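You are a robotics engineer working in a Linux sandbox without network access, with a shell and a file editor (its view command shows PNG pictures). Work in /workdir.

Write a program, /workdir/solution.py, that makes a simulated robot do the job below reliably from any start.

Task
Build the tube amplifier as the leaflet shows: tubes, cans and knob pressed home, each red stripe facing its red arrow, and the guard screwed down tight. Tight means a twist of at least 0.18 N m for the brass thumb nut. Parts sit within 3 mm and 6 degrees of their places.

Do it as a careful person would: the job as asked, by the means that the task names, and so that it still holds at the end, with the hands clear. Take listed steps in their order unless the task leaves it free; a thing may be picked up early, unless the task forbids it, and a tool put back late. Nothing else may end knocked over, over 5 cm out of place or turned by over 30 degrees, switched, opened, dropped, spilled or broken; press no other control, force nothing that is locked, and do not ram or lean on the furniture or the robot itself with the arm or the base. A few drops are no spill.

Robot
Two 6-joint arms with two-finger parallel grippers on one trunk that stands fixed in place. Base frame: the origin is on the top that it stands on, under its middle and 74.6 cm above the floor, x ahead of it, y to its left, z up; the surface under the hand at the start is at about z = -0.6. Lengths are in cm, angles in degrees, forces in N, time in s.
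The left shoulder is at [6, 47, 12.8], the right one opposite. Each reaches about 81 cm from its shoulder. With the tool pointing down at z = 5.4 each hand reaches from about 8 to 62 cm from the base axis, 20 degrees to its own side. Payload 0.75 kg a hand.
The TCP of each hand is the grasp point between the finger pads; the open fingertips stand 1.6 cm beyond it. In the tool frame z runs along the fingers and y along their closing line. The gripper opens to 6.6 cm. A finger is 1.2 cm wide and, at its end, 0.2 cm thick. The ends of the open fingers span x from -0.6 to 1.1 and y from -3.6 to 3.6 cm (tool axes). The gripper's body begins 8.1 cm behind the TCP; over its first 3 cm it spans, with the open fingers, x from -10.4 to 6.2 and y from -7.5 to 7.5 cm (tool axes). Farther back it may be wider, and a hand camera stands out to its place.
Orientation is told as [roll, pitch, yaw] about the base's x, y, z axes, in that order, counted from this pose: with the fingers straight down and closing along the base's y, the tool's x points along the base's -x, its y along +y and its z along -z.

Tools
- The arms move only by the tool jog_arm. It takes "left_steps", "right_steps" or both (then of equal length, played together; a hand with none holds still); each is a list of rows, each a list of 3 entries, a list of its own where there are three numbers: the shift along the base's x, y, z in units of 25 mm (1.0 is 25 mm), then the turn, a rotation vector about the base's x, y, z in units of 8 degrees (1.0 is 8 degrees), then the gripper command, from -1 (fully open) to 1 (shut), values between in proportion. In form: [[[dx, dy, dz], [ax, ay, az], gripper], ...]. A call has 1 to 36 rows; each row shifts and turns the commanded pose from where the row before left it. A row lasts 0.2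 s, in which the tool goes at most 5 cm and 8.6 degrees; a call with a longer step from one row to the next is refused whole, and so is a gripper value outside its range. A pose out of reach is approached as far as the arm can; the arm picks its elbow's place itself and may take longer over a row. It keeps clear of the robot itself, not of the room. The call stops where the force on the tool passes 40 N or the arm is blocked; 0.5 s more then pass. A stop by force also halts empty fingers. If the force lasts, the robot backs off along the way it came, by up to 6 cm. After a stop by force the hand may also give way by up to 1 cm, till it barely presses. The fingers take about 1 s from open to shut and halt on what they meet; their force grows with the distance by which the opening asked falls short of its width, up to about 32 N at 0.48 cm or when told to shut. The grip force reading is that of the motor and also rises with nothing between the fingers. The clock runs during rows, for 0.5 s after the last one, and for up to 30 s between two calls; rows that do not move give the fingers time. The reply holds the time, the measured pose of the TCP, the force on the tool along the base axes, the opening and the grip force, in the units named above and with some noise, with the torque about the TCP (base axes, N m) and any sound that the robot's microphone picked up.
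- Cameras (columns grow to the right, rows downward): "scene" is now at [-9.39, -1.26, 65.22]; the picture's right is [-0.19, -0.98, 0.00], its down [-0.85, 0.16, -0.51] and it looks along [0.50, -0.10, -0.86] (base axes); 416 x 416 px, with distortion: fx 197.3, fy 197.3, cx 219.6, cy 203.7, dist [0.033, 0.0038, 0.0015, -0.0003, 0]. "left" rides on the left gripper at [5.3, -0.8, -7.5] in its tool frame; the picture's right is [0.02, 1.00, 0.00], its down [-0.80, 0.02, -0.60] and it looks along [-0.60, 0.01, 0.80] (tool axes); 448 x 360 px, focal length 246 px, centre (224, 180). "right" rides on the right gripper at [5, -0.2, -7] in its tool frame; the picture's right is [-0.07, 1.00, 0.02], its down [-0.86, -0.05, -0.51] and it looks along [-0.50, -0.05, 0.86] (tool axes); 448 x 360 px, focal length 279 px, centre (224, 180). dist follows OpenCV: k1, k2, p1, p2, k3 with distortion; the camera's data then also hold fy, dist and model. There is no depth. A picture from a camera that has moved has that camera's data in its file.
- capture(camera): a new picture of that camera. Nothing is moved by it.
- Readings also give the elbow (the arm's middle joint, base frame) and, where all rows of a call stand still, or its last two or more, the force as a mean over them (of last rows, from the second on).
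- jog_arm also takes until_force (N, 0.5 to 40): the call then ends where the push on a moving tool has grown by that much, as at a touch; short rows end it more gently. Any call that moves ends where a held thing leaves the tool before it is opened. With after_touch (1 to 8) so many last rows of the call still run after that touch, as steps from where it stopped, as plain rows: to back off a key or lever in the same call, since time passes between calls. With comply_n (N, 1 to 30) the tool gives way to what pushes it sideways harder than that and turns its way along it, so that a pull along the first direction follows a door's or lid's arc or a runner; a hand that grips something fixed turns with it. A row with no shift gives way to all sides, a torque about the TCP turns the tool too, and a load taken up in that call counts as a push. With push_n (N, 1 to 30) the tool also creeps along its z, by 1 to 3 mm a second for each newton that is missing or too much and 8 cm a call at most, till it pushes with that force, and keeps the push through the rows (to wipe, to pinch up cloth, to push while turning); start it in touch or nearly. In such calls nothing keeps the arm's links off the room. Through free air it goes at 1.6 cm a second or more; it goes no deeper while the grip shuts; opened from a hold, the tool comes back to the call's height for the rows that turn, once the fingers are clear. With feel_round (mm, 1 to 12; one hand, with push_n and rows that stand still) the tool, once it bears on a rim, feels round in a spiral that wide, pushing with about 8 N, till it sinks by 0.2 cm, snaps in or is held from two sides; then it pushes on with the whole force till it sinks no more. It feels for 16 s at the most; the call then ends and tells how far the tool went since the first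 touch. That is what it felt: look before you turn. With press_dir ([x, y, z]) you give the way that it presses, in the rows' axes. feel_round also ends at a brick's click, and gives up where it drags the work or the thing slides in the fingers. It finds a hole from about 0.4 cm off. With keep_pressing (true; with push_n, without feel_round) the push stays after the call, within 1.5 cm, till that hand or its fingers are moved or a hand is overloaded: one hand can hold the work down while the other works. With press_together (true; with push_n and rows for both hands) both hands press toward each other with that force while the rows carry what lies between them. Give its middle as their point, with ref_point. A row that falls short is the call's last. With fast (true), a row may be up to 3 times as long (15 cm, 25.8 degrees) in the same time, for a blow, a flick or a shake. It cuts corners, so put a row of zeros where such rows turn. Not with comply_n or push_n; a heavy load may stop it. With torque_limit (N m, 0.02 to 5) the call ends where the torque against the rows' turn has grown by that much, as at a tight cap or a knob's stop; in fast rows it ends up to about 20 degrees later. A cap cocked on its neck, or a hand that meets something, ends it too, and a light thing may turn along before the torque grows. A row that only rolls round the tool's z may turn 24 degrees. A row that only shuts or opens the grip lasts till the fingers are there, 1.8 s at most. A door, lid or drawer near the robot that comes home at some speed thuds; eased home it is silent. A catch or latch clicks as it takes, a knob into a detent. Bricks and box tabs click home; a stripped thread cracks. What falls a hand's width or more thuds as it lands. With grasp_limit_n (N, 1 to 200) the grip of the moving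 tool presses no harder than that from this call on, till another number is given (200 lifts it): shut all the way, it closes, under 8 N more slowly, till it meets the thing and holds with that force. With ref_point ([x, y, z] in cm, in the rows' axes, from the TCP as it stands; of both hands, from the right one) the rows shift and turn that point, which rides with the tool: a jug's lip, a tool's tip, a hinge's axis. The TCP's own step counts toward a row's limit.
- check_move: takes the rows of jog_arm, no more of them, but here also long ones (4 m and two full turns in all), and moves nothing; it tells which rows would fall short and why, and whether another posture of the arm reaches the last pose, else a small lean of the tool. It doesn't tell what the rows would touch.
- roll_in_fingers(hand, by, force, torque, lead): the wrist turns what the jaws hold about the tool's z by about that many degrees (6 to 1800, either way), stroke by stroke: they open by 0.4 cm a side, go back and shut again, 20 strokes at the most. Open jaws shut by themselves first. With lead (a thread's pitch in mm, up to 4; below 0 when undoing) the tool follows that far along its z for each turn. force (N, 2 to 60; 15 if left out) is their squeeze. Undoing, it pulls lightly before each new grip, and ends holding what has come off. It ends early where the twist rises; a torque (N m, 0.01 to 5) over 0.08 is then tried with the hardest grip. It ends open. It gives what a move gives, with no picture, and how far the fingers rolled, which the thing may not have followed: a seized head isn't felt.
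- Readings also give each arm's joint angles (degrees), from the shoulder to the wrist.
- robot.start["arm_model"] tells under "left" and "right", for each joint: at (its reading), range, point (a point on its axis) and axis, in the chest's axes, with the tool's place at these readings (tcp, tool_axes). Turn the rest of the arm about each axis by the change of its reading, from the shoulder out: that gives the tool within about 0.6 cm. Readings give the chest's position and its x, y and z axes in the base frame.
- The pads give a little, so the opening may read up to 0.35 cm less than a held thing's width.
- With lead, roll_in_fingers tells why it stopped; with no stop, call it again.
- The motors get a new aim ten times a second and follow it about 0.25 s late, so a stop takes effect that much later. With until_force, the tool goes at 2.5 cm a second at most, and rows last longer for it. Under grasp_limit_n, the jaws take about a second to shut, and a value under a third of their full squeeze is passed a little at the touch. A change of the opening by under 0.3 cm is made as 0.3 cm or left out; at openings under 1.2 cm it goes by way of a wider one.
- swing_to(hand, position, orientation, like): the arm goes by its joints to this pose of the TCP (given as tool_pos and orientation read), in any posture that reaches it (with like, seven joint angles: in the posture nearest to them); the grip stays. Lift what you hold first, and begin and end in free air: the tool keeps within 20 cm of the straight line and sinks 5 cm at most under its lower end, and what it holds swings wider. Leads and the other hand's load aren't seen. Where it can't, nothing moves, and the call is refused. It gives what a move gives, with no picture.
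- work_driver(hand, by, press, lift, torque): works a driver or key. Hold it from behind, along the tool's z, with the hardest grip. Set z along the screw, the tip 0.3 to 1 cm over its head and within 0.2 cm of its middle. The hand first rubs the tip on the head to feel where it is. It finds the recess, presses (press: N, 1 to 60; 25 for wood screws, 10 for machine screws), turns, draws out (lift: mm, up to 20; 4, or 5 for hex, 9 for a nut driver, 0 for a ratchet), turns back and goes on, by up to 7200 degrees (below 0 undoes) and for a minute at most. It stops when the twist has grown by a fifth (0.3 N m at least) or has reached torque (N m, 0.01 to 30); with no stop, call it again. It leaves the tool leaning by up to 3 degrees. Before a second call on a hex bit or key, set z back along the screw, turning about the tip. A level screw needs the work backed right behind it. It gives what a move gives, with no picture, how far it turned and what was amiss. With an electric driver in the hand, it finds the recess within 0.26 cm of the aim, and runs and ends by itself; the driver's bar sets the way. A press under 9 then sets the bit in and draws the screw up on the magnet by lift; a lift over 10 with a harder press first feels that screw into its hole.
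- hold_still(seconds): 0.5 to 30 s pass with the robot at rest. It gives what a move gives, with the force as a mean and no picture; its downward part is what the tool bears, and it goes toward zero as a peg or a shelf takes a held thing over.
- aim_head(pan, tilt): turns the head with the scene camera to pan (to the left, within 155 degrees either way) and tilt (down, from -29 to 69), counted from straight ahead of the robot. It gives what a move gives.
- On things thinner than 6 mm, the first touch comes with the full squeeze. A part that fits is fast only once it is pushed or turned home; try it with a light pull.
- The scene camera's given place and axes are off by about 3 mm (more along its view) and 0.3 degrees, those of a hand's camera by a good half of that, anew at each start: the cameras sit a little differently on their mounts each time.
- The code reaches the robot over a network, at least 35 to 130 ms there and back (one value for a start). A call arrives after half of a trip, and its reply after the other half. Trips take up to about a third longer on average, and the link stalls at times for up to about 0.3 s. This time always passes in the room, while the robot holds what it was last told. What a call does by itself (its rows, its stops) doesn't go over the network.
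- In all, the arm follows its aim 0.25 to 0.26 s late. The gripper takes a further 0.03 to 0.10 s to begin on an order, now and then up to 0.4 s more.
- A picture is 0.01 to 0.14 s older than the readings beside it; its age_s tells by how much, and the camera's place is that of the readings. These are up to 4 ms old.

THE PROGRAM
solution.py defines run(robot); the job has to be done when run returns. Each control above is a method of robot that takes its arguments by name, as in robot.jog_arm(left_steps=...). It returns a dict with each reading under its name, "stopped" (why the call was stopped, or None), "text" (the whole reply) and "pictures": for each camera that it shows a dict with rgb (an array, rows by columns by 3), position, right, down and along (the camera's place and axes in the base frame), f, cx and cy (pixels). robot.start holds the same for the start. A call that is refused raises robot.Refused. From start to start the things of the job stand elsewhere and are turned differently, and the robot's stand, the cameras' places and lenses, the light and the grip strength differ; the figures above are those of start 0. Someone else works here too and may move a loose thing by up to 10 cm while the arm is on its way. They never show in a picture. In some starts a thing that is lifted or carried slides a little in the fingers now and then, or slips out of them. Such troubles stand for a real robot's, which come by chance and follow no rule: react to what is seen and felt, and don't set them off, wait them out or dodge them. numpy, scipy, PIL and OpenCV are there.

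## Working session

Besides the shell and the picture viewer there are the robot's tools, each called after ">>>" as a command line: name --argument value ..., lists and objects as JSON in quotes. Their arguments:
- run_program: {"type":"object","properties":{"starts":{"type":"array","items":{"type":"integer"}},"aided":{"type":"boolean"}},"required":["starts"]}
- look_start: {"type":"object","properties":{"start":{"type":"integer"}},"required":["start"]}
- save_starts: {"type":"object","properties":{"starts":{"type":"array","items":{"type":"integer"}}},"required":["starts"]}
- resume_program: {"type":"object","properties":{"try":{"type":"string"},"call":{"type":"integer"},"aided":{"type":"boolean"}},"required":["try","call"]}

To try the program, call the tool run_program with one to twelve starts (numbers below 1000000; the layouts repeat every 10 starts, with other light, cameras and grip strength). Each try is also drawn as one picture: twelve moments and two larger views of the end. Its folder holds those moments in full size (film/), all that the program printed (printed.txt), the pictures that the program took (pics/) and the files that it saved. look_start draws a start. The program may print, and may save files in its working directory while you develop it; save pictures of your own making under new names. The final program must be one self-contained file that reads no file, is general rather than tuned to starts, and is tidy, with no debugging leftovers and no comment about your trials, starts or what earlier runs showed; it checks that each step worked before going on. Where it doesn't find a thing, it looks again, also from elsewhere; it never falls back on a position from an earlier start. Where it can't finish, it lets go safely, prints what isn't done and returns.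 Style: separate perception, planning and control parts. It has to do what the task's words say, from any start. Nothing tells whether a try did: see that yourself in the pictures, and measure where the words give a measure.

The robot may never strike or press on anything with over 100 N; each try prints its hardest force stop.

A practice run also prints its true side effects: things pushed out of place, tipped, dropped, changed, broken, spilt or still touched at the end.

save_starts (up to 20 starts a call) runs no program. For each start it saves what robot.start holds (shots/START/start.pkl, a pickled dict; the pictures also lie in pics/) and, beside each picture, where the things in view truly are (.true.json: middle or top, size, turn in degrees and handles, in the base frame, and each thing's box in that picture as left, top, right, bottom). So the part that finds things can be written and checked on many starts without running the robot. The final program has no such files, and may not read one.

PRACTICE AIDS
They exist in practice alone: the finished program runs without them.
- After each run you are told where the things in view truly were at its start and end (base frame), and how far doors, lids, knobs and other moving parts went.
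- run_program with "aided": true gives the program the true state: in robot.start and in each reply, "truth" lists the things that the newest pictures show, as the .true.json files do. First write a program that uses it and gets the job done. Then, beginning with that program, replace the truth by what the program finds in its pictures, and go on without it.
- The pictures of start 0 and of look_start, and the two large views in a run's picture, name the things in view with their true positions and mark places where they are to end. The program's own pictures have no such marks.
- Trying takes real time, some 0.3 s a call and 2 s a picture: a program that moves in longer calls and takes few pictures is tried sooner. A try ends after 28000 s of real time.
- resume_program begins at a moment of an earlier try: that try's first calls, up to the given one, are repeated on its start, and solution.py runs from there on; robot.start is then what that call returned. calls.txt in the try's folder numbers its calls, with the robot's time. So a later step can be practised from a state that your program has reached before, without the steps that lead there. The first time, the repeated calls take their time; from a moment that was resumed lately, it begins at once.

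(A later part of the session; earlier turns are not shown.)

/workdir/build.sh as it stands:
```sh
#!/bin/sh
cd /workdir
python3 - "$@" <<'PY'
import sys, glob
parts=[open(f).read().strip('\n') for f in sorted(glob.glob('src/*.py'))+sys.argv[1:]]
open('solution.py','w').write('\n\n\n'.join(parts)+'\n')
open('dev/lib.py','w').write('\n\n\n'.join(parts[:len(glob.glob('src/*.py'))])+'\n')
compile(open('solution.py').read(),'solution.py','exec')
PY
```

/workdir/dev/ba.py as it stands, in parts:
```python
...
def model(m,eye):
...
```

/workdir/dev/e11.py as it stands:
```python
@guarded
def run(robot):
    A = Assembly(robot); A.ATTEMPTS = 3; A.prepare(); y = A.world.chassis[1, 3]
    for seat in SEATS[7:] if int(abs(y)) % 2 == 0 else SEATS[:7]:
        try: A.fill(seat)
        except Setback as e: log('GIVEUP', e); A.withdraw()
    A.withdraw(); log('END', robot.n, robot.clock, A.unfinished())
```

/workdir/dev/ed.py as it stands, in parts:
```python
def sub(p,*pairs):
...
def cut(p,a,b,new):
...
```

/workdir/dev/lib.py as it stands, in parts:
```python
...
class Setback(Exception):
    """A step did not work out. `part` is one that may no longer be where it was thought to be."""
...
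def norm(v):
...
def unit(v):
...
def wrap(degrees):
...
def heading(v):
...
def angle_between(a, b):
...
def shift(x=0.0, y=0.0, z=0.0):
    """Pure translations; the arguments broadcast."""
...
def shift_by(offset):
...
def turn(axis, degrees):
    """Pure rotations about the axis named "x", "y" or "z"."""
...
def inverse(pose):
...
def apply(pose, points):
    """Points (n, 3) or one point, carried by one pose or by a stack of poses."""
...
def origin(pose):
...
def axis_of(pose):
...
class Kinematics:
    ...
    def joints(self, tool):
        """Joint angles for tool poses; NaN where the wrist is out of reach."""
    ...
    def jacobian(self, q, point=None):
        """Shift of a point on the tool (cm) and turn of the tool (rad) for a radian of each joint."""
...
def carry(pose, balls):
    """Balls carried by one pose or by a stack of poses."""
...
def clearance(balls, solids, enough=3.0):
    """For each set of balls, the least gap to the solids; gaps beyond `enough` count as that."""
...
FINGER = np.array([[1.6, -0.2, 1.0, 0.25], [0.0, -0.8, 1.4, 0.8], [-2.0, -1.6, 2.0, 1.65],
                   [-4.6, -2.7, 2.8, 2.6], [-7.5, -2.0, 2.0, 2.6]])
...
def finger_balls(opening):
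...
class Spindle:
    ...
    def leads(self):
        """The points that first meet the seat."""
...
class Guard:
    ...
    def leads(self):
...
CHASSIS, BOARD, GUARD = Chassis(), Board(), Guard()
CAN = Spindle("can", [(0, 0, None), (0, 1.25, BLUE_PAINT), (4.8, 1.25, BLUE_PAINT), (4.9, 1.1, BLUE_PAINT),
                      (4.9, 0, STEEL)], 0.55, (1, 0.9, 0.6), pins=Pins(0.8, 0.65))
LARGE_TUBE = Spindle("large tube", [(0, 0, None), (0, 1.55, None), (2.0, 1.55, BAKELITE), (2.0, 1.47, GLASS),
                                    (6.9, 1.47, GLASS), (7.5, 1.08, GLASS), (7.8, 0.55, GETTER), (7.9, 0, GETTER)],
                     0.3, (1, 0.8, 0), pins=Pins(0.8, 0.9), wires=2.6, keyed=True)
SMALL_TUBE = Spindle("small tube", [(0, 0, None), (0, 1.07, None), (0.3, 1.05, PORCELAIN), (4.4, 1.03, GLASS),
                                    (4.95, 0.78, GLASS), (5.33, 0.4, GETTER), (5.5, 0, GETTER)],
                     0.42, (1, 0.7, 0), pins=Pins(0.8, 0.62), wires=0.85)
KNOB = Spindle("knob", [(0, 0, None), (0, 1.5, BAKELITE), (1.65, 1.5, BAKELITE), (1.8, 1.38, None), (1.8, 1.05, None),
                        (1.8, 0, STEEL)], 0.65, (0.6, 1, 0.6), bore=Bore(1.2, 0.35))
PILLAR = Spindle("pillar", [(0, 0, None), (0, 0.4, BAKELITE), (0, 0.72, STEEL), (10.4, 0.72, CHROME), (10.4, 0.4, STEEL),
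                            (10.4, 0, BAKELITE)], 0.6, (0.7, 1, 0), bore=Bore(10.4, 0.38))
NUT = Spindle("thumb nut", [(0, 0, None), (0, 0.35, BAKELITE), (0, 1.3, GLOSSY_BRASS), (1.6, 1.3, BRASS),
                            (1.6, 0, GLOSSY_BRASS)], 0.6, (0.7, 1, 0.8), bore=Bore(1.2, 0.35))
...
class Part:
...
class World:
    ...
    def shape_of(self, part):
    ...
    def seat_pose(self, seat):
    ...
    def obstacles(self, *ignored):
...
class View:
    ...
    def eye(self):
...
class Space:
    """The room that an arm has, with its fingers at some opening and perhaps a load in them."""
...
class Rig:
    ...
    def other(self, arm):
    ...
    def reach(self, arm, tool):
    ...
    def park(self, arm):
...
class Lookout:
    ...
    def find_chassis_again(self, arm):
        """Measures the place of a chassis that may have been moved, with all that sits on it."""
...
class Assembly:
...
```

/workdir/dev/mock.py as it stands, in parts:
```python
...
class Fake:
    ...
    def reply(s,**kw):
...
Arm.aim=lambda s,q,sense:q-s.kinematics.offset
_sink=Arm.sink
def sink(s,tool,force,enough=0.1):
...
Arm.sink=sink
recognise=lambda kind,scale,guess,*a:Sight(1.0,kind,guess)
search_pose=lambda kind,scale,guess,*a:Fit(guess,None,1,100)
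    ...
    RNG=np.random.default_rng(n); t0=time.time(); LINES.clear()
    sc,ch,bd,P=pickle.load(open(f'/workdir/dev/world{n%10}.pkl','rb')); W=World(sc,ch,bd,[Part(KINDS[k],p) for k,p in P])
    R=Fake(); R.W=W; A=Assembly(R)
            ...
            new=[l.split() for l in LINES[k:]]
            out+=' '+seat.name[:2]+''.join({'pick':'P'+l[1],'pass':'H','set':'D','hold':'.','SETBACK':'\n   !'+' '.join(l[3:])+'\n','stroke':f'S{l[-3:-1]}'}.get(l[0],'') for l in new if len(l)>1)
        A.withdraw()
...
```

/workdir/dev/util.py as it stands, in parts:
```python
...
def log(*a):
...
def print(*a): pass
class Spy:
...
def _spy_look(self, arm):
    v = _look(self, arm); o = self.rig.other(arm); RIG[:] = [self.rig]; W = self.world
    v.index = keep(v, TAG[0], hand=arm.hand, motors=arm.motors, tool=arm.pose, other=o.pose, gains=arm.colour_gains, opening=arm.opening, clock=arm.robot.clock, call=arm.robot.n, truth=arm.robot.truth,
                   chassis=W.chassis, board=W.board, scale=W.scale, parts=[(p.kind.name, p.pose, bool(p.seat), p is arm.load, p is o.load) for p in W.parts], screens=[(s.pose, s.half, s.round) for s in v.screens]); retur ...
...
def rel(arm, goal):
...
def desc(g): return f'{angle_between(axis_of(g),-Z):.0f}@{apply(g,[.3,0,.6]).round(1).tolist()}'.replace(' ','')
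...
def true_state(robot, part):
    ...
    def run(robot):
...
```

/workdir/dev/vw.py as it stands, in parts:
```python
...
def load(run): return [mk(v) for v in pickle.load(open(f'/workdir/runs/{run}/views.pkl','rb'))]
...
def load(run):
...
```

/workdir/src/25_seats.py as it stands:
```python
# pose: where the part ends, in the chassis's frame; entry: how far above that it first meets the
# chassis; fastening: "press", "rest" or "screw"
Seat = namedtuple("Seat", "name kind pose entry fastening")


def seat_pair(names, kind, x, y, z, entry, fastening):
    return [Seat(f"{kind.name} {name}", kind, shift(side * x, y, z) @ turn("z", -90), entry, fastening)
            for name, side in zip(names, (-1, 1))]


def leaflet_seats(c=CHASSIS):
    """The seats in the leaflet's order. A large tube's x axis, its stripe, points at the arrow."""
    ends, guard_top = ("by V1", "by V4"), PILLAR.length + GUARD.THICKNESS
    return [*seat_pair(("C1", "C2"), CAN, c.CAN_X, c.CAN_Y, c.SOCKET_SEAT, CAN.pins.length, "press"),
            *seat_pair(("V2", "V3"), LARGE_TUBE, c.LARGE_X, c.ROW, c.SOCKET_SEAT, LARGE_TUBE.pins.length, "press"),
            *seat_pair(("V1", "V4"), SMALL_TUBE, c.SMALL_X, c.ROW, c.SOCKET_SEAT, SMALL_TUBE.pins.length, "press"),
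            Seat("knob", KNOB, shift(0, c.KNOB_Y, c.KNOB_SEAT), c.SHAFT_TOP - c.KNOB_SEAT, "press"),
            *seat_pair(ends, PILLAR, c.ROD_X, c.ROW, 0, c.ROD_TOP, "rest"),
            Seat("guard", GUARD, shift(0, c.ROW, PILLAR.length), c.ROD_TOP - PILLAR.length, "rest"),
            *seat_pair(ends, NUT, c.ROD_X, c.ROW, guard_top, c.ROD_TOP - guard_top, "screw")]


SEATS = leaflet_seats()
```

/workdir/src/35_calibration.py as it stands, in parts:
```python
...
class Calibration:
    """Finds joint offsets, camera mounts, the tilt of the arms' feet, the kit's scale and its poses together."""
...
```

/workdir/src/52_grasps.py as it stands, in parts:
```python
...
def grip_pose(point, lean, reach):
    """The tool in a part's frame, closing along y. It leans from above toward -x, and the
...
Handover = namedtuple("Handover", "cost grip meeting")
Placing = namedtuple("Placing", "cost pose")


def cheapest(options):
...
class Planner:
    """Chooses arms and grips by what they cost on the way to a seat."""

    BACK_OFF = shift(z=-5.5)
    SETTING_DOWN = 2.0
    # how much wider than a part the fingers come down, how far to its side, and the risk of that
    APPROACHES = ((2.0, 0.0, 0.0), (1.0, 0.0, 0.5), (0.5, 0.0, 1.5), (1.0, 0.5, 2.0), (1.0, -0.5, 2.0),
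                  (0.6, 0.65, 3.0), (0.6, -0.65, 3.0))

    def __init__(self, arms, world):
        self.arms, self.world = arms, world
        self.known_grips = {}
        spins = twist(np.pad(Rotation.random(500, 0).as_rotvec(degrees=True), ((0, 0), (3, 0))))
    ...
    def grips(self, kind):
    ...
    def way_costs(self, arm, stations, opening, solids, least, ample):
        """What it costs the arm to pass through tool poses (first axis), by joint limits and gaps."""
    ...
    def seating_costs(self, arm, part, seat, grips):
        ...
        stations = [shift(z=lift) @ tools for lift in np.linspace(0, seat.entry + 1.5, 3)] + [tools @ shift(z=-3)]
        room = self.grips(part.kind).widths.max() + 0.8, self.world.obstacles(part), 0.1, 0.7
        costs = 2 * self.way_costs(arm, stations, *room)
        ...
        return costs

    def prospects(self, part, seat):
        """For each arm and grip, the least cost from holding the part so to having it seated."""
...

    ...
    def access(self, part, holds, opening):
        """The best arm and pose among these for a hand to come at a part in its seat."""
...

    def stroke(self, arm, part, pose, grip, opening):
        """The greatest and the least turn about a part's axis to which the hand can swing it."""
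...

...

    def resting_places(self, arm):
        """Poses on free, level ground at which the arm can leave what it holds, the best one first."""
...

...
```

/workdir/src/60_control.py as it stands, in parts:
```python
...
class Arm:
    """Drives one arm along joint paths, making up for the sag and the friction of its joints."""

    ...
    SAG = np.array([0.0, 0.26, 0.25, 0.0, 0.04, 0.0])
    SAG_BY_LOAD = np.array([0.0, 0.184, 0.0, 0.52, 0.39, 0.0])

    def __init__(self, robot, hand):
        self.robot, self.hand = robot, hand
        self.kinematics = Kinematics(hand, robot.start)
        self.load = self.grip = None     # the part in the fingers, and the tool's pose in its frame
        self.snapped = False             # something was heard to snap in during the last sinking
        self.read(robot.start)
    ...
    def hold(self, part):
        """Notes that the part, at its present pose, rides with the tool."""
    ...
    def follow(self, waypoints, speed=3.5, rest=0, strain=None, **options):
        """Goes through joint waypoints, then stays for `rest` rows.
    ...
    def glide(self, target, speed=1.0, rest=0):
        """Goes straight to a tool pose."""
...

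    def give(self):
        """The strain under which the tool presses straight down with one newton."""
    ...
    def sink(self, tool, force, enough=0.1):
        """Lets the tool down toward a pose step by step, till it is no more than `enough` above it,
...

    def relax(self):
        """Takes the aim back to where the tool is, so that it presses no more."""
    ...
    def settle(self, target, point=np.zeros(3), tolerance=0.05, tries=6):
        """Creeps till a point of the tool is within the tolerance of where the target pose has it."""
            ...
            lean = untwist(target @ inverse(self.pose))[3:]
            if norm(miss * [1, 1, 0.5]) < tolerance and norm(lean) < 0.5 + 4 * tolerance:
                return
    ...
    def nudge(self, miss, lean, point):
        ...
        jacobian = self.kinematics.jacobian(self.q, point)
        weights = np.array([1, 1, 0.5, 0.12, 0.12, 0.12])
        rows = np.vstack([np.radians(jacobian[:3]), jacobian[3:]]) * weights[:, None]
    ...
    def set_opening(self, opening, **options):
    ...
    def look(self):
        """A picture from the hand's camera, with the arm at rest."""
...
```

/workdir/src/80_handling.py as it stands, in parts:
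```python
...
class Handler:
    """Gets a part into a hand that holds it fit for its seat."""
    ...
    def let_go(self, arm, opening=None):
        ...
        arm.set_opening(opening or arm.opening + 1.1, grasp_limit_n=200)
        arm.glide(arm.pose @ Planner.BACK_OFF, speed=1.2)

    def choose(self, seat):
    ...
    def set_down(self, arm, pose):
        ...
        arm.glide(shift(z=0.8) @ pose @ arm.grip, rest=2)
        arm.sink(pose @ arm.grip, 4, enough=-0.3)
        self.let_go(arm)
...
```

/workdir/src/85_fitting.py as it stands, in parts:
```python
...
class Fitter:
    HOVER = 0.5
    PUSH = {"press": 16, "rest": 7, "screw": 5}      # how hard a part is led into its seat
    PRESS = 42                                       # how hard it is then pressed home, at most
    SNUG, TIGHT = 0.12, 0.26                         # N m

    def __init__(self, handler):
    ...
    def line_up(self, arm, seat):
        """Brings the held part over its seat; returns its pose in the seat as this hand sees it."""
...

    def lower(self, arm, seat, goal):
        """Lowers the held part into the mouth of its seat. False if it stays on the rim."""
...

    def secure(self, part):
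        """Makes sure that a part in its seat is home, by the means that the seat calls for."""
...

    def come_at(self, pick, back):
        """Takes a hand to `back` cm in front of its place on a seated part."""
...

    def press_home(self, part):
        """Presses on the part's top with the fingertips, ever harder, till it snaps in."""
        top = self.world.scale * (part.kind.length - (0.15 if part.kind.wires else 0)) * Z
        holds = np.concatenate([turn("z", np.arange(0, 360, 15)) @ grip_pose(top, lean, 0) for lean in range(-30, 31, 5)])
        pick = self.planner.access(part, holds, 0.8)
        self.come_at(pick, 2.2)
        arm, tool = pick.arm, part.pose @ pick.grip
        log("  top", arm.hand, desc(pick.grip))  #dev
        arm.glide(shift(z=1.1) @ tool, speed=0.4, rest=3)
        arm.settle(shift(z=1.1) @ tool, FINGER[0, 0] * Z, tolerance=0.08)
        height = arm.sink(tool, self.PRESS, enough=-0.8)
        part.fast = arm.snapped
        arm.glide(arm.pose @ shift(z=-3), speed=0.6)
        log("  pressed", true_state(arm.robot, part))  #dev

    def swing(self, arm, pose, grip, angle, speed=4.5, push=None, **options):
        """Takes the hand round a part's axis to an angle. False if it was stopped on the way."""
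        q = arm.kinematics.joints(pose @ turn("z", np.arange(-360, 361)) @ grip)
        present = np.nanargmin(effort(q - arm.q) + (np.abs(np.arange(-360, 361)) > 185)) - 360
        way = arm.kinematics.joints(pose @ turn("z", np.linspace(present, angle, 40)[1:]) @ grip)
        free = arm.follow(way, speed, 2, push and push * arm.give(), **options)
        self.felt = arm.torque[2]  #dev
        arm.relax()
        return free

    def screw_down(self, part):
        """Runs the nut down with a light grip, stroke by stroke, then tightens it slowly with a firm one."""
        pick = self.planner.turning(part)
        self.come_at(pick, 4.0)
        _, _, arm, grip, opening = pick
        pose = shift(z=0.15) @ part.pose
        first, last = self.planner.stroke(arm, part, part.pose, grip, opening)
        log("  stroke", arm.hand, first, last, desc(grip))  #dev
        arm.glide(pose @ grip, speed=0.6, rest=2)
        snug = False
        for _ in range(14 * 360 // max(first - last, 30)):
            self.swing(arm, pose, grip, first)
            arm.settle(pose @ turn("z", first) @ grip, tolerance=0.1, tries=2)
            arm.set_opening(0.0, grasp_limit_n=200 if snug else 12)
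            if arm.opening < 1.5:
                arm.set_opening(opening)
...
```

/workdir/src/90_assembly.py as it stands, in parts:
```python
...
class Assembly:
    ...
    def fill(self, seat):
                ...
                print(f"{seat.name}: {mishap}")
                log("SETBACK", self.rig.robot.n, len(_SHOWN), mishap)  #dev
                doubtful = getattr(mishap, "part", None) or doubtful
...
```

```bash
cd /workdir; cat dev/ed.py; cat > /tmp/ed1.py <<'E'
import sys; sys.path.insert(0,'/workdir/dev'); from ed import *
cut('src/60_control.py','    def give(self):','    def relax(self):','''    def lifted(self, q, height):
        """The joint angles at which the shoulder alone has raised the tool by the height."""
        return q + self.SHOULDER * height / np.radians(self.kinematics.jacobian(q)[2, 1])

    def above(self, tool, height):
        """The pose from which a dip by the height leads to a tool pose."""
        return self.kinematics.tool(self.lifted(self.kinematics.joints(tool), height))

    def rise(self, height):
        self.relax()
        self.follow([self.lifted(self.q, height)], 0.5, 2)

    def dip(self, travel, force, firm=False):
        """Lowers the tool by the shoulder alone, step by step, till it has gone so far, bears down with
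        the force, or something snaps in. A firm dip holds the other joints against what pushes the tool
        aside. Returns whether the tool has met something; it then goes on bearing down."""
        self.relax()
        start, floor = self.q, origin(self.pose)[2] - travel
        give = -self.kinematics.jacobian(start)[2] / 100 / self.STIFFNESS     # degrees for a newton
        stride = (self.lifted(start, -0.25) - start)[1] / give[1]
        aimed, push, idle, stay = 0.0, 0.0, None, np.zeros(6)
        trace = []  #dev
        top = self.pose  #dev
        while origin(self.pose)[2] > floor + 0.1 and push < force and not self.snapped:
            step = min(stride + 0.3 * push, force - push + 1.0, 6.0)
            aimed += step
            strain = (stay + give * (push + step / 2 * (push > 1))) * (1 - self.SHOULDER)
            if not self.follow([start + self.SHOULDER * give * aimed], 0.3, 2, strain):
                return True
            went = (self.q - start)[1] / give[1]
            if idle is None and went > 0.2 * stride:
                idle = np.clip(aimed - went, -self.DRAG, self.DRAG)
            push = max(aimed - went - (self.DRAG if idle is None else idle), 0.0)
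            miss = start - self.q
            stay = np.clip(stay + 0.7 * firm * (miss - np.clip(miss, -self.LEEWAY, self.LEEWAY)), -2.5, 2.5)
            trace.append(f"{push:.0f}:{100 * origin(top - self.pose)[2]:.0f}/{100 * norm(origin(self.pose - self.kinematics.tool(start - self.SHOULDER * miss))[:2]):.0f}")  #dev
        log("    dip", *trace[-10:], "snap" * self.snapped, "i", idle and round(idle), np.round(self.reply[self.hand + "_force"]))  #dev
        return push >= force or self.snapped

    def roll(self, angle, speed=4.4):
        """Turns the last joint alone by an angle, clockwise as seen along the fingers. Returns the
        twist that it has built up, in N m, since the arm was last relaxed."""
        start, strain = (self.q, np.zeros(6)) if self.strain is None else (self.course, self.strain)
        if not self.follow([start + self.ROLL * self.kinematics.side * angle], speed, 2, strain):
            raise Setback(f"the {self.hand} wrist could not turn")
        return self.kinematics.side * (self.course + self.strain - self.q)[5] * self.STIFFNESS[5]

''')
sub('src/60_control.py','''    SAG_BY_LOAD = np.array([0.0, 0.184, 0.0, 0.52, 0.39, 0.0])
''','''    SAG_BY_LOAD = np.array([0.0, 0.184, 0.0, 0.52, 0.39, 0.0])
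    DRAG = 4.0                                                         # N by which the shoulder's friction is in doubt
    LEEWAY = np.array([0.08, 0.0, 0.08, 0.2, 0.2, 0.3])                # degrees
    SHOULDER, ROLL = np.eye(6)[[1, 5]]
''','norm(miss * [1, 1, 0.5])','norm(miss * [1, 1, 0.3])','np.array([1, 1, 0.5, 0.12','np.array([1, 1, 0.3, 0.12',
'something was heard to snap in during the last sinking','something has been heard to snap in')
sub('src/80_handling.py','arm.sink(pose @ arm.grip, 4, enough=-0.3)','arm.dip(origin(arm.load.pose - pose)[2] + 0.4, 3)',
'''        arm.glide(arm.pose @ Planner.BACK_OFF, speed=1.2)
''','''        arm.glide(arm.pose @ Planner.BACK_OFF, speed=1.2)
''')
sub('src/25_seats.py','''how far above that it first meets the
# chassis; fastening: "press", "rest" or "screw"''','''how far above that it first meets the
# chassis; play: how far it is then sure to go in without force; fastening: "press", "rest" or "screw"''',
'"name kind pose entry fastening"','"name kind pose entry play fastening"',
'x, y, z, entry, fastening):','x, y, z, *fit):','turn("z", -90), entry, fastening)','turn("z", -90), *fit)',
'CAN.pins.length, "press"','CAN.pins.length, 0.4, "press"','LARGE_TUBE.pins.length, "press"','LARGE_TUBE.pins.length, 0.45, "press"','SMALL_TUBE.pins.length, "press"','SMALL_TUBE.pins.length, 0.45, "press"',
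'c.KNOB_SEAT, "press"','c.KNOB_SEAT, 0.7, "press"','c.ROD_TOP, "rest"','c.ROD_TOP, 1.3, "rest"','PILLAR.length, "rest"','PILLAR.length, 1.4, "rest"','guard_top, "screw"','guard_top, 0.4, "screw"')
cut('src/52_grasps.py','        room = self.grips(part.kind).widths.max() + 0.8','    def prospects(','''        opening = self.grips(part.kind).widths.max() + 0.8
        return 2 * self.way_costs(arm, stations, opening, self.world.obstacles(part), 0.1, 0.7)

''')
cut('src/52_grasps.py','    def stroke(','    def resting_places(','''    def roomier_side(self, arm, tool, offset):
        """The offset or its opposite: the one by which the hand has more room to be moved aside."""
        q = arm.kinematics.joints(shift_by([offset, -offset]) @ tool)
        gaps = Space(arm.kinematics, self.world.obstacles(arm.load), arm.opening).gaps(np.nan_to_num(q), 1.0)
        return (offset, -offset)[np.argmax(np.minimum(gaps, arm.kinematics.slack(q) / 5))]

    def stroke(self, part, arm, q, opening):
        """The longest clockwise turn that the wrist has room for round a part: its joint angles on the way."""
        way = np.tile(q, (65, 1))
        way[:, 5] = arm.kinematics.offset[5] + arm.kinematics.side * np.linspace(-160, 160, len(way))
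        free = Space(arm.kinematics, self.world.obstacles(part), opening).gaps(way, 0.3) > 0.1
        runs = np.split(np.arange(len(way)), np.flatnonzero(~free))
        longest = max((run[free[run]] for run in runs), key=len)
        spare = max(len(longest) - 55, 0) // 2
        return way[longest[spare:len(longest) - spare]]

    def turning(self, part):
        """The arm and grip, as upright as can be, with which the wrist turns a part in its seat."""
        opening, top = self.grips(part.kind).widths.max() + 0.9, self.world.scale * part.kind.length
        for lean in range(0, 25, 3):
            tips = 0.35 + (opening / 2 + 0.4) * np.sin(np.radians(lean))
            holds = (shift(z=(top + tips) / 2) @ turn("z", np.arange(0, 360, 15)) @ turn("y", 180 - lean)
                     @ shift(z=(top - tips) / 2 - FINGER[0, 0]))
            options = []
            for arm in self.arms:
                q = arm.kinematics.joints(np.array([shift(z=lift) @ part.pose @ holds for lift in (0, self.NUT_LIFT)]))
                slack = arm.kinematics.slack(q * (1 - Arm.ROLL)).min(0)
                way = self.stroke(part, arm, q[0, np.argmax(slack)], opening) if slack.max() > 1 else []
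                if len(way) > 18:
                    options.append(Turning(-slack.max(), arm, way, opening))
            if options:
                return cheapest(options)
        raise Setback(f"no hand can turn the {part.kind.name}")

''')
sub('src/52_grasps.py','''Placing = namedtuple("Placing", "cost pose")
''','''Placing = namedtuple("Placing", "cost pose")
Turning = namedtuple("Turning", "cost arm way opening")
''','''    SETTING_DOWN = 2.0
''','''    NUT_LIFT = 2.8
    SETTING_DOWN = 2.0
''')
sub('src/85_fitting.py','''    HOVER = 0.5
    PUSH = {"press": 16, "rest": 7, "screw": 5}      # how hard a part is led into its seat
    PRESS = 42                                       # how hard it is then pressed home, at most
    SNUG, TIGHT = 0.12, 0.26                         # N m
''','''    FEEL, PUSH, PRESS = 6, 18, 42     # N with which a part is felt into its seat, pushed, and pressed on its top
    SNUG, TIGHT = 0.09, 0.28          # N m
    # where the seat is felt for, along and across the finger pads
    SEARCH = ((0, 0), (0.2, 0), (-0.2, 0), (0.1, 0.17), (-0.1, -0.17), (-0.1, 0.17), (0.1, -0.17), (0.4, 0), (-0.4, 0),
              (0.3, 0.2), (-0.3, 0.2), (-0.3, -0.2), (0.3, -0.2), (0, 0.36), (0, -0.36))
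''')
cut('src/85_fitting.py','    def lower(','    def secure(','''    def feel(self, arm, mouth, hover, depth):
        """Lets the held part down toward a tool pose and so far beyond. Returns how far below it it gets."""
        tip = apply(inverse(arm.grip), self.world.scale * arm.load.kind.leads().mean(0))
        arm.settle(arm.above(mouth, hover), tip)
        log("  hover", true_state(arm.robot, arm.load))  #dev
        arm.dip(origin(arm.pose - mouth)[2] + depth, self.FEEL)
        return origin(mouth - arm.pose)[2]

    def enter(self, arm, seat, goal):
        """Touches the seat's rim with the held part, then feels for the place where it goes deeper."""
        mouth = shift(z=self.world.scale * seat.entry) @ goal @ arm.grip
        across = unit(mouth[:3, 1] * [1, 1, 0])
        beside = shift_by(self.planner.roomier_side(arm, mouth, 0.6 * across)) @ mouth
        arm.glide(arm.above(beside, 0.8), speed=0.5, rest=3)
        mouth = shift(z=-np.clip(self.feel(arm, beside, 0.8, 0.6), -0.7, 0.6)) @ mouth
        log("  rim", rel(arm, goal)[:3], true_state(arm.robot, arm.load))  #dev
        for along, aside in self.SEARCH:
            if arm.snapped:
                return
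            arm.rise(origin(mouth - arm.pose)[2] + 0.55)
            spot = shift_by(along * np.cross(across, Z) + aside * across) @ mouth
            depth = self.feel(arm, spot, 0.5, seat.play + 0.2)
            log("  felt", round(depth, 2), rel(arm, goal)[:3], true_state(arm.robot, arm.load))  #dev
            if arm.snapped or depth > max(seat.play - 0.35, seat.play / 2):
                return
        arm.rise(1.5)
        raise Setback(f"the {seat.name} did not go in")

    def insert(self, arm, seat):
        """Puts the held part into its seat and lets go of it."""
        part, goal = arm.load, self.line_up(arm, seat)
        arm.snapped = False
        self.enter(arm, seat, goal)
        height = origin(part.pose - goal)[2]
        if height > 2:
            arm.glide(shift(z=0.9) @ goal @ arm.grip, speed=0.7, rest=2)
        if seat.fastening != "screw":
            pressed = seat.fastening == "press"
            arm.dip(origin(part.pose - goal)[2] + 0.5, self.PUSH if pressed else 3, firm=pressed)
        log("  pushed", rel(arm, goal)[:3], true_state(arm.robot, part))  #dev
        arm.load, part.seat, part.pose = None, seat, goal
        part.fast, arm.snapped = arm.snapped and seat.fastening == "press", False
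        self.handler.let_go(arm)
        log("  released", true_state(arm.robot, part))  #dev

''')
cut('src/85_fitting.py','    def come_at(',None,'''    def press_home(self, part):
        """Presses on the part's top with the fingertips, ever harder, till it snaps in."""
        top = self.world.scale * (part.kind.length - (0.15 if part.kind.wires else 0)) * Z
        holds = np.concatenate([turn("z", np.arange(0, 360, 15)) @ grip_pose(top, lean, 0) for lean in range(-30, 31, 5)])
        pick = self.planner.access(part, holds, 0.8)
        if np.isinf(pick.cost):
            raise Setback(f"no hand can get at the {part.seat.name}")
        arm, tool = pick.arm, part.pose @ pick.grip
        log("  top", arm.hand, desc(pick.grip))  #dev
        self.rig.park(self.rig.other(arm))
        arm.set_opening(pick.opening)
        self.rig.reach(arm, tool @ shift(z=-2.4))
        tool = self.as_seen(arm, shift(z=0.4) @ tool)
        arm.glide(arm.above(tool, 0.9), speed=0.4, rest=3)
        arm.settle(arm.above(tool, 0.9), FINGER[0, 0] * Z, tolerance=0.08)
        arm.dip(2.2, self.PRESS, firm=True)
        part.fast, arm.snapped = arm.snapped, False
        arm.glide(arm.pose @ shift(z=-3), speed=0.6)
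        log("  pressed", true_state(arm.robot, part))  #dev

    def as_seen(self, arm, tool):
        """A tool pose at the chassis, moved to where this hand's camera shows the chassis to be."""
        drift = self.lookout.drift(self.lookout.look(arm))
        if drift is None:
            self.rig.park(arm)
            self.lookout.find_chassis_again(arm)
            raise Setback("the chassis was not in its place")
        return shift_by(origin(drift @ tool - tool) * [1, 1, 0]) @ tool

    def straddle(self, part, turning):
        """Puts the open fingers round a nut, a little above the guard, whose height they feel."""
        _, arm, way, opening = turning
        guard = [solid for other in self.world.parts if other.kind is GUARD for solid in self.world.shape_of(other)]
        tools = arm.kinematics.tool(way)
        tool = tools[np.argmin(clearance(carry(shift(z=-0.5) @ tools, finger_balls(opening)), guard, 1.0))]
        self.rig.park(self.rig.other(arm))
        arm.set_opening(opening)
        self.rig.reach(arm, shift(z=Planner.NUT_LIFT) @ tool)
        tool = self.as_seen(arm, tool)
        arm.settle(shift(z=Planner.NUT_LIFT) @ tool, tolerance=0.1, tries=2)
        arm.glide(arm.above(tool, 0.4), speed=0.5, rest=2)
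        arm.dip(1.3, 3)
        log("  straddle", arm.hand, len(way), round(angle_between(axis_of(tool), -Z)), origin(arm.pose - tool))  #dev
        tool = shift(z=np.clip(origin(arm.pose - tool)[2] + 0.35, -0.45, 0.45)) @ tool
        arm.rise(0.35)
        return tool

    def tighten(self, arm, room):
        """Turns the held nut in small steps, through `room` degrees at most. True once it is tight."""
        step, twist = 1.0, 0.0
        while room > 0 and twist < self.TIGHT:
            before, twist, room = twist, arm.roll(step, 0.5), room - step
            log("      tw", round(step, 1), round(twist, 2), arm.torque[2])  #dev
            step = np.clip((self.TIGHT + 0.02 - twist) * step / max(twist - before, 1e-3), 0.5, min(2 * step, 3.0))
        return twist >= self.TIGHT

    def screw_down(self, part):
        """Runs the nut down with a light grip, stroke by stroke, then tightens it with a firm one.
        The way in which each stroke draws the hand aside tells where the rod truly is."""
        turning = self.planner.turning(part)
        _, arm, way, opening = turning
        tool, span, snug = self.straddle(part, turning), abs(way[-1, 5] - way[0, 5]), False
        pads = (FINGER[0, 0] - 0.5) * Z
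        for _ in range(int(12 * 360 / span) + 2):
            arm.roll(arm.kinematics.side * (way[0, 5] - arm.q[5]))
            arm.relax()
            tool = tool @ turn("z", heading((inverse(tool) @ arm.pose)[:3, 0]))
            arm.settle(tool, pads, tolerance=0.06, tries=3)
            arm.set_opening(0.0, grasp_limit_n=200 if snug else 10)
            if arm.opening < 1.5:
                break
            if snug:
                part.fast, snug = self.tighten(arm, 60), False
            else:
                arm.dip(0.25, 1)
                before = apply(arm.pose, pads)
                twist = arm.roll(span)
                snug = twist > self.SNUG
                chord = (apply(arm.pose, pads) - before) * [1, 1, 0]
                axis = before + (chord + np.cross(chord, Z) / np.tan(np.radians(span / 2))) / 2
                log("    turn", round(twist, 2), arm.torque[2], arm.reply[arm.hand + "_grip_force"], before - apply(tool, pads), apply(arm.pose, pads) - before, true_state(arm.robot, part))  #dev
                tool = shift_by(np.clip(axis - apply(tool, pads), -0.2, 0.2) * [0.8, 0.8, 0]) @ tool
            arm.relax()
            arm.set_opening(opening)
            if part.fast:
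                break
        arm.set_opening(opening, grasp_limit_n=200)
        arm.glide(shift(z=Planner.NUT_LIFT) @ arm.pose, speed=0.6)
        log("  screwed", true_state(arm.robot, part))  #dev
''')
E
python3 /tmp/ed1.py
cat >> dev/util.py <<'E'
def restore(robot, path):
    """the assembly as it stood when a saved view was taken"""
    v = pickle.load(open(path, 'rb')); K = {k.name: k for k in (CAN, LARGE_TUBE, SMALL_TUBE, KNOB, PILLAR, NUT, GUARD)}
    first = pickle.load(open(os.path.dirname(path) + '/../model.pkl' if os.path.exists(os.path.dirname(path) + '/../model.pkl') else '/workdir/shots/0/start.pkl', 'rb'))
    robot.start = dict(robot.start, arm_model=first['arm_model'], pictures={})
    if 'left_opening' not in robot.start: robot.start.update({k: x for k, x in robot.hold_still(seconds=.5).items() if k != 'pictures'})
    robot.ch = next((t for t in v['truth'] if t['name'] == 'amplifier chassis'), robot.ch)
    A = Assembly(robot); W = A.world = A.rig.world = A.lookout.world = World(v['scale'], v['chassis'], v['board']); RIG[:] = [A.rig]
    k = int(path[-7:-4])
    for arm in A.rig.arms.values():
        u = next(u for u in (pickle.load(open(path[:-7] + f'{j:03d}.pkl', 'rb')) for j in range(k, -1, -1)) if u['hand'] == arm.hand)
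        arm.kinematics.offset = wrap(arm.kinematics.joints(u['tool']) - u['motors']); arm.mount = inverse(u['tool']) @ u['pose']; arm.colour_gains = u['gains']
        if 'foot' in u: arm.kinematics.foot, arm.kinematics.offset = u['foot'], u['offset']
    for name, pose, seated, mine, others in v['parts']:
        p = Part(K[name], pose); W.parts.append(p)
        if seated: p.seat, p.fast = min((s for s in SEATS if s.kind is p.kind), key=lambda s: norm(origin(W.seat_pose(s) - pose))), True
        arm = A.rig.arms[v['hand']]
        for a in [arm] * mine + [A.rig.other(arm)] * others: a.hold(p); a.asked_opening = 0.0
    A.lookout.calibration = Calibration(A.rig.arms, W)
    A.handler = Handler(A.rig, A.lookout, Planner(list(A.rig.arms.values()), W)); A.fitter = Fitter(A.handler)
    return A
E
sed -i 's/hand=arm.hand, motors=arm.motors,/hand=arm.hand, foot=arm.kinematics.foot, offset=arm.kinematics.offset, motors=arm.motors,/' dev/util.py
cat src/35_calibration.py; python3 - <<'E'
import pickle,glob
for s in (0,2):
  for f in sorted(glob.glob(f'/workdir/runs/017_start{s}/views/*.pkl')):
    v=pickle.load(open(f,'rb'))
    if v['tag']=='thumb nut by V1': print(s,f[-7:-4],v['hand'],v['call'],v['clock'],any(p[3] for p in v['parts']))
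    if v['clock']>700: break
E
```

```text
def sub(p,*pairs):
    p='/workdir/'+p; s=open(p).read()
    for a,b in zip(pairs[::2],pairs[1::2]):
        assert a in s,(p,a); s=s.replace(a,b)
    open(p,'w').write(s)
def cut(p,a,b,new):
    p='/workdir/'+p; s=open(p).read(); i=s.index(a); j=s.index(b,i+1) if b else len(s)
    open(p,'w').write(s[:i]+new+s[j:])
# ======================================================================================
# Perception: calibration of arms and hand cameras on the board and the chassis
# ======================================================================================

# seen: a shape at nominal size in the camera's frame;
# target: 0 for the board, then one number for each place at which the chassis has stood
Sighting = namedtuple("Sighting", "hand motors seen information target")


class Calibration:
    """Finds joint offsets, camera mounts, the tilt of the arms' feet, the kit's scale and its poses together."""

    # how far an arm may be off: joint offsets, then shift and turn of its foot and of its camera
    ARM_SPREAD = np.r_[[0.7, 0.7, 0.7, 3, 3, 3], [0.15, 0.15, 0.15, 0.35, 0.35, 0.01], [0.2] * 6]
    ENCODER_NOISE = 0.035

    def __init__(self, arms, world):
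        self.arms, self.world = arms, world
        self.first_scale = world.scale
        self.guesses = [world.board, world.chassis]
        self.sightings = []
        self.state = np.zeros(2 * len(self.ARM_SPREAD) + 2 + 3 * len(self.guesses))

    def adopt(self, state):
        """Sets the arms and the world to this state; returns the targets' poses in it."""
        for arm, values in zip(self.arms.values(), state[:36].reshape(2, -1)):
            arm.kinematics.offset, foot, mount = np.split(self.ARM_SPREAD * values, 3)
            arm.kinematics.foot = shift_by(arm.kinematics.shoulder) @ twist(foot)
            arm.mount = arm.given_mount @ twist(mount)
        self.world.scale = self.first_scale * (1 + 0.04 * state[36])
        x, y, yaw = state[38:].reshape(-1, 3).T
        poses = np.array(self.guesses) @ shift(2 * x, 2 * y) @ turn("z", 4 * yaw)
        poses[:, 2, 3] = self.guesses[0][2, 3] + state[37]
        poses[1:, 2, 3] += CHASSIS.HEIGHT * self.world.scale
        self.world.board, self.world.chassis = poses[0], poses[-1]
        return poses

    def add_place(self, chassis):
        """Notes that the chassis has been moved to about this pose."""
        self.guesses.append(chassis)
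        self.state = np.r_[self.state, 0, 0, 0]
        self.adopt(self.state)

    def add(self, arm, motors, view, shape, fit):
        seen = inverse(view.pose) @ fit.pose
        seen[:3, 3] /= self.world.scale
        wobble = arm.kinematics.jacobian(motors, origin(fit.pose)) * self.ENCODER_NOISE
        back = fit.pose[:3, :3].T
        wobble = np.vstack([back @ np.radians(wobble[:3]), back @ wobble[3:]])
        covariance = (np.linalg.inv(fit.information + 1e-3 * np.eye(6)) + wobble @ wobble.T
                      + np.diag(np.square([0.01, 0.01, 0.02, 0.05, 0.05, 0.02])))
        target = 0 if shape is BOARD else len(self.guesses) - 1
        self.sightings.append(Sighting(arm.hand, motors, seen, np.linalg.inv(covariance), target))

    def solve(self):
        roots = np.array([np.linalg.cholesky(s.information).T for s in self.sightings])
        motors = np.array([s.motors for s in self.sightings])
        hands = np.array([s.hand for s in self.sightings])

        def residuals(state):
            poses = self.adopt(state)
            seen = np.array([s.seen for s in self.sightings])
            seen[:, :3, 3] *= self.world.scale
            for hand, arm in self.arms.items():
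                own = hands == hand
                seen[own] = arm.camera(motors[own] + arm.kinematics.offset) @ seen[own]
            errors = untwist(inverse(poses[[s.target for s in self.sightings]]) @ seen)
            return np.concatenate([(roots @ errors[..., None]).ravel(), state])

        self.state = least_squares(residuals, self.state, loss="soft_l1", f_scale=2.5, max_nfev=10).x
        self.misfit = residuals(self.state)[:-len(self.state)].reshape(-1, 6)
0 056 right 194 448.2 False
0 057 right 196 454.1 False
0 058 right 199 460.7 False
0 059 right 205 469.4 True
0 060 right 207 477.2 True
0 061 right 439 1609.4 False
2 053 left 203 474.2 False
2 054 left 205 479.5 False
2 055 left 208 485.2 False
2 056 left 215 494.7 True
2 057 left 217 501.5 True
2 058 left 428 1387.0 False
```

```bash
cd /workdir; python3 - <<'E'
import sys; sys.path.insert(0,'/workdir/dev'); from ed import *
cut('dev/mock.py','_sink=Arm.sink','recognise=','''_dip,_roll=Arm.dip,Arm.roll
def dip(s,travel,force,firm=False):
    h=_dip(s,travel-(.6 if travel>1.25 and force==6 and sys._getframe(1).f_locals.get('depth')==.6 and sys._getframe(1).f_locals.get('hover')==.8 else .5 if force!=6 else 0),force,firm); s.snapped=force>30; return h
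def roll(s,angle,speed=4.4):
    t=_roll(s,angle,speed); s.robot.turns+=1; return .3 if speed<1 else .1*(s.robot.turns%6>3)
Arm.dip,Arm.roll=dip,roll
''')
sub('dev/mock.py',"'stroke':f'S{l[-3:-1]}'","'straddle':f'S{l[1:4]}'")
E
./build.sh dev/util.py dev/e11.py; cd dev; (OMP_NUM_THREADS=1 python3 mock.py 0,1,2,3,4 & OMP_NUM_THREADS=1 python3 mock.py 5,6,7,8,9; wait) 2>&1 | cut -c1-330; grep -A14 -m1 straddle /tmp/mock/log8.txt | cut -c1-150;  grep -A7 -m1 'hover' /tmp/mock/log8.txt | cut -c1-150
```

```text
5: caP3.7H.. caP2.8H.. laP3.3H... laP3.8H.. smP3.3H.. smP6.5H.. knP0.5.. piP1.0. piP0.7. guP0.4.. thP2.1..
   !the left arm could not go straight to its goal
S['left', '55', '9'] thP1.0..S['right', '55', '0'] | 681 1311 cpu 29
6: caP4.9H.H.. caP5.2H.H.. laP4.7H.H... laP6.1H.H... smP5.6H.H.. smP7.2H.H.. knP0.8.. piP0.8. piP0.9. guP2.2.. thP1.0..S['left', '55', '0'] thP1.6..
   !the left arm could not go straight to its goal
S['left', '55', '6'] | 758 1502 cpu 35
7: caP3.5H.. caP5.0H.. laP0.4.. laP4.6H.. smP3.0H.. smP3.3H.. knP2.5.. piP2.7H.. piP0.8. guP2.0.. thP1.1..S['left', '55', '0'] thP1.5..
   !the right arm could not go straight to its goal
S['right', '55', '6'] | 672 1316 cpu 33
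8: caP1.4. caP7.4H.. laP4.7H...H.H... laP4.8H.H... smP5.4H..
   !the right arm could not go straight to its goal

   !the right arm found no free way
 smP5.6H.H.. knP2.1..
   !the left arm could not go straight to its goal
 piP0.8. piP2.7H.. guP3.2H..
   !the left arm could not go straight to its goal
 thP2.2..S['right', '55', '15'] thP3.0DP1.1..S['left', '55', '0'] | 768 1553 cpu 44
9: caP4.9H.. caP3.8H.. laP3.6H... laP9.2H... smP3.0H.. smP3.0H.. knP1.0.. piP1.5. piP0.8. guP0.5.. thP3.1DP1.2..
   !the left arm could not go straight to its goal
S['left', '55', '0'] thP1.1..S['right', '55', '0'] | 699 1340 cpu 32
0: caP3.5H.. caP3.8H.. laP2.4H... laP2.4H... smP2.7H.. smP4.6H.. knP2.5DP0.6.. piP0.7. piP1.2. guP0.4.. thP1.0..S['right', '55', '0'] thP1.7..
   !the right arm could not go straight to its goal
S['right', '55', '9'] | 703 1365 cpu 31
1: caP5.1H.H.. caP4.8H.H.. laP4.4H.H... laP4.8H.H... smP5.4H.H.. smP8.2H.H.. knP0.4.. piP1.4. piP0.9. guP1.6.. thP4.2DP2.2..S['left', '55', '12'] thP3.1DP1.1..S['left', '55', '0'] | 803 1578 cpu 41
2: caP5.3H.H.. caP6.1H.. laP5.2H.H... laP3.4H.. smP3.8H.. smP3.2H.. knP0.7.. piP1.8. piP0.8. guP1.9.. thP1.1..S['left', '55', '0'] thP1.5..
   !the right arm could not go straight to its goal
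S['right', '55', '6'] | 698 1363 cpu 34
3: caP4.7H.H.. caP6.9H.. laP4.3H.H... laP4.5H.H.. smP5.4H.H.. smP8.2H.H.. knP0.4.. piP0.8. piP0.9. guP0.5.. thP1.0..S['left', '55', '0'] thP1.2..S['left', '55', '0'] | 745 1467 cpu 35
4: caP5.6H.H.. caP6.6H.H.. laP3.2.. laP5.1H.H... smP5.4H.H.. smP5.6H.H.. knP0.5.. piP1.4. piP0.8. guP1.7.. thP3.0DP1.0..S['left', '55', '0'] thP2.5..S['left', '55', '9'] | 753 1487 cpu 38
  straddle right 55 15 [ 0.02  0.02 -0.35]
    dip  i None [0 0 0]
    turn 0.0 0 0 [ 0.  0. -0.] [ 0.  0. -0.] 
    dip  i None [0 0 0]
    turn 0.1 0 0 [ 0.  0. -0.] [0. 0. 0.] 
      tw 1.0 0.3 0
  screwed 
== thumb nut by V4 684 1392.8 0
  confirm 1.0 [0. 0. 0.] 0
  pick 3.0 right 0@[0.0,-0.0,1.4] 4.5 [ 40.12 -18.49   0.66]
  take: off [ 0. -0. -0.  0. -0. -0.] 1.0
  at [ 0.  0. -0. -0.  0.  0.]
  shut 2.319079604504423 0
  seating cost inf
  set down [25.    0.    0.64]
  hover 
    dip 0:25/0 0:50/0 0:75/0  i 0.0 [0 0 0]
  rim [0.53 0.28 0.83] 
  hover 
    dip 0:25/0 0:50/0 0:75/0 0:100/0 0:125/0  i 0 [0 0 0]
  felt 0.72 [-0.04  0.06  0.11] 
    dip 0:25/0  i 0 [0 0 0]
  pushed [-0.05  0.08 -0.14] 
```

```bash
cd /workdir; python3 - <<'E'
import sys; sys.path.insert(0,'/workdir/dev'); from ed import *
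sub('src/80_handling.py','''        arm.glide(arm.pose @ Planner.BACK_OFF, speed=1.2)
''','''        arm.back_off()
''')
sub('src/60_control.py','''    def lifted(self''','''    def back_off(self):
        """Draws the tool back along its fingers, as far as the joints readily allow."""
        poses = self.pose @ shift(z=-np.arange(5.5, 1.9, -0.5))
        slack = self.kinematics.slack(self.kinematics.joints(poses))
        self.glide(poses[np.argmax(np.minimum(slack, 0.5))], speed=1.2)

    def lifted(self''')
sub('src/85_fitting.py','arm.glide(arm.pose @ shift(z=-3), speed=0.6)','arm.back_off()')
sub('src/90_assembly.py','len(_SHOWN), mishap)','len(_SHOWN), mishap, [f.name for f in traceback.extract_tb(mishap.__traceback__)][1:])')
E
./build.sh dev/util.py dev/e11.py; cd dev; (OMP_NUM_THREADS=1 python3 mock.py 0,2,6 & OMP_NUM_THREADS=1 python3 mock.py 8,9; wait) 2>&1 | cut -c1-330; cat ../src/50_routes.py
```

```text
8: caP1.4. caP7.4H.. laP4.7H...H.H... laP4.8H.H... smP5.4H.. smP5.6H.H.. knP2.1.. piP0.8. piP2.7H.. guP3.2H.. thP2.2..S['right', '55', '15'] thP3.0DP1.1..S['left', '55', '0'] | 784 1587 cpu 42
9: caP4.9H.. caP3.8H.. laP3.6H... laP9.2H... smP3.0H.. smP3.0H.. knP1.0.. piP1.5. piP0.8. guP0.5.. thP3.1DP1.2..S['left', '55', '0'] thP1.1..S['right', '55', '0'] | 699 1342 cpu 32
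0: caP3.5H.. caP3.8H.. laP2.4H... laP2.4H... smP2.7H.. smP4.6H.. knP2.5DP0.6.. piP0.7. piP1.2. guP0.4.. thP1.0..S['right', '55', '0'] thP1.7..S['right', '55', '9'] | 703 1365 cpu 32
2: caP5.3H.H.. caP6.1H.. laP5.2H.H... laP3.4H.. smP3.8H.. smP3.2H.. knP0.7.. piP1.8. piP0.8. guP1.9.. thP1.1..S['left', '55', '0'] thP1.5..S['right', '55', '6'] | 699 1363 cpu 34
6: caP4.9H.H.. caP5.2H.H.. laP4.7H.H... laP6.1H.H... smP5.6H.H.. smP7.2H.H.. knP0.8.. piP0.8. piP0.9. guP2.2.. thP1.0..S['left', '55', '0'] thP1.6..S['left', '55', '6'] | 754 1491 cpu 35
# ======================================================================================
# Planning: free ways and viewpoints for an arm
# ======================================================================================

JOINT_EFFORT = np.array([1.2, 1.2, 1.0, 0.6, 0.7, 0.45]) / 100


def effort(change):
    return norm(change * JOINT_EFFORT)


class Space:
    """The room that an arm has, with its fingers at some opening and perhaps a load in them."""

    def __init__(self, kinematics, solids, opening, load=None):
        self.kinematics, self.solids = kinematics, solids
        self.hand = hand_balls(opening) if load is None else np.concatenate([hand_balls(opening), load])

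    def gaps(self, q, enough=3.0):
        links = self.kinematics.links(q)
        balls = np.concatenate([carry(links[5], self.hand), carry(links[2], FOREARM_BALLS)], -2)
        return clearance(balls, self.solids, enough)

    def detours(self, start, goal, count, rng):
        """Postures to go by: above either end, and scattered about the direct way."""
        ends = self.kinematics.tool(np.array([start, goal]))
        raised = [shift(z=height) @ ends @ shift(z=-back) for height, back in ((5, 0), (12, 0), (0, 6), (6, 10))]
        between = start + rng.uniform(0, 1, (count, 1)).round(1) * (goal - start)
        scatter = (rng.normal(0, 1, (count, 6)) * [15, 10, 15, 20, 20, 15] - [0, 25, 0, 0, 0, 0])
        q = np.concatenate([self.kinematics.joints(np.concatenate(raised)),
                            between + scatter * rng.uniform(0.2, 1 + count / 200, (count, 1))])
        return q[self.kinematics.slack(q) > 0]

    def route(self, start, goal, margin=1.6):
        """Joint waypoints from start to goal that keep the margin, or None. Near the ends, where
        the gap may be smaller, the way has to lead out into the open."""
        ends = origin(self.kinematics.tool(np.array([start, goal])))
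        end_gaps = self.gaps(np.array([start, goal]))

        def free(q):
            away = norm(origin(self.kinematics.tool(q))[:, None] - ends)
            return self.gaps(q) >= np.minimum((end_gaps - 0.25 + 0.15 * away).min(1), margin)

        rng = np.random.default_rng(0)
        for count in (40, 150, 400):
            nodes = self.detours(start, goal, count, rng)
            nodes = np.concatenate([[start, goal], nodes[free(nodes)]])
            lengths = effort(nodes[:, None] - nodes) + 0.08
            checked = set()
            for _ in range(3 * count):
                before = dijkstra(lengths, indices=1, return_predecessors=True)[1]
                if before[0] < 0:
                    break
                way = [0]
                while way[-1] != 1:
                    way.append(before[way[-1]])
                for a, b in set(zip(way, way[1:])) - checked:
                    if not free(np.linspace(nodes[a], nodes[b], int(60 * lengths[a, b]))).all():
                        lengths[a, b] = lengths[b, a] = np.inf
                        break
                    checked.add((a, b))
                else:
                    return nodes[way[1:]]
        return None

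    def viewpoints(self, mount, target, distances, slants):
        """Postures in which the hand's camera sees the target past the fingers, and the ways
        from the target to the camera. Slants are counted from straight above."""
        azimuth, slant, distance, roll = grid(np.arange(0, 360, 20), slants, distances, np.arange(0, 360, 30))
        gazes = (shift_by(target) @ turn("z", azimuth) @ turn("y", 180 - slant) @ shift(z=-distance)
                 @ turn("z", roll))
        q = self.kinematics.joints(gazes @ turn("y", 12) @ shift_by(-origin(mount)))
        usable = self.kinematics.slack(q) > 4
        for solid in self.solids:
            if solid.distance(target) > 0.2:
                usable &= ~solid.hides(origin(gazes), target)
        usable[usable] = self.gaps(q[usable]) > 2.0
        return q[usable], origin(gazes[usable]) - target
```

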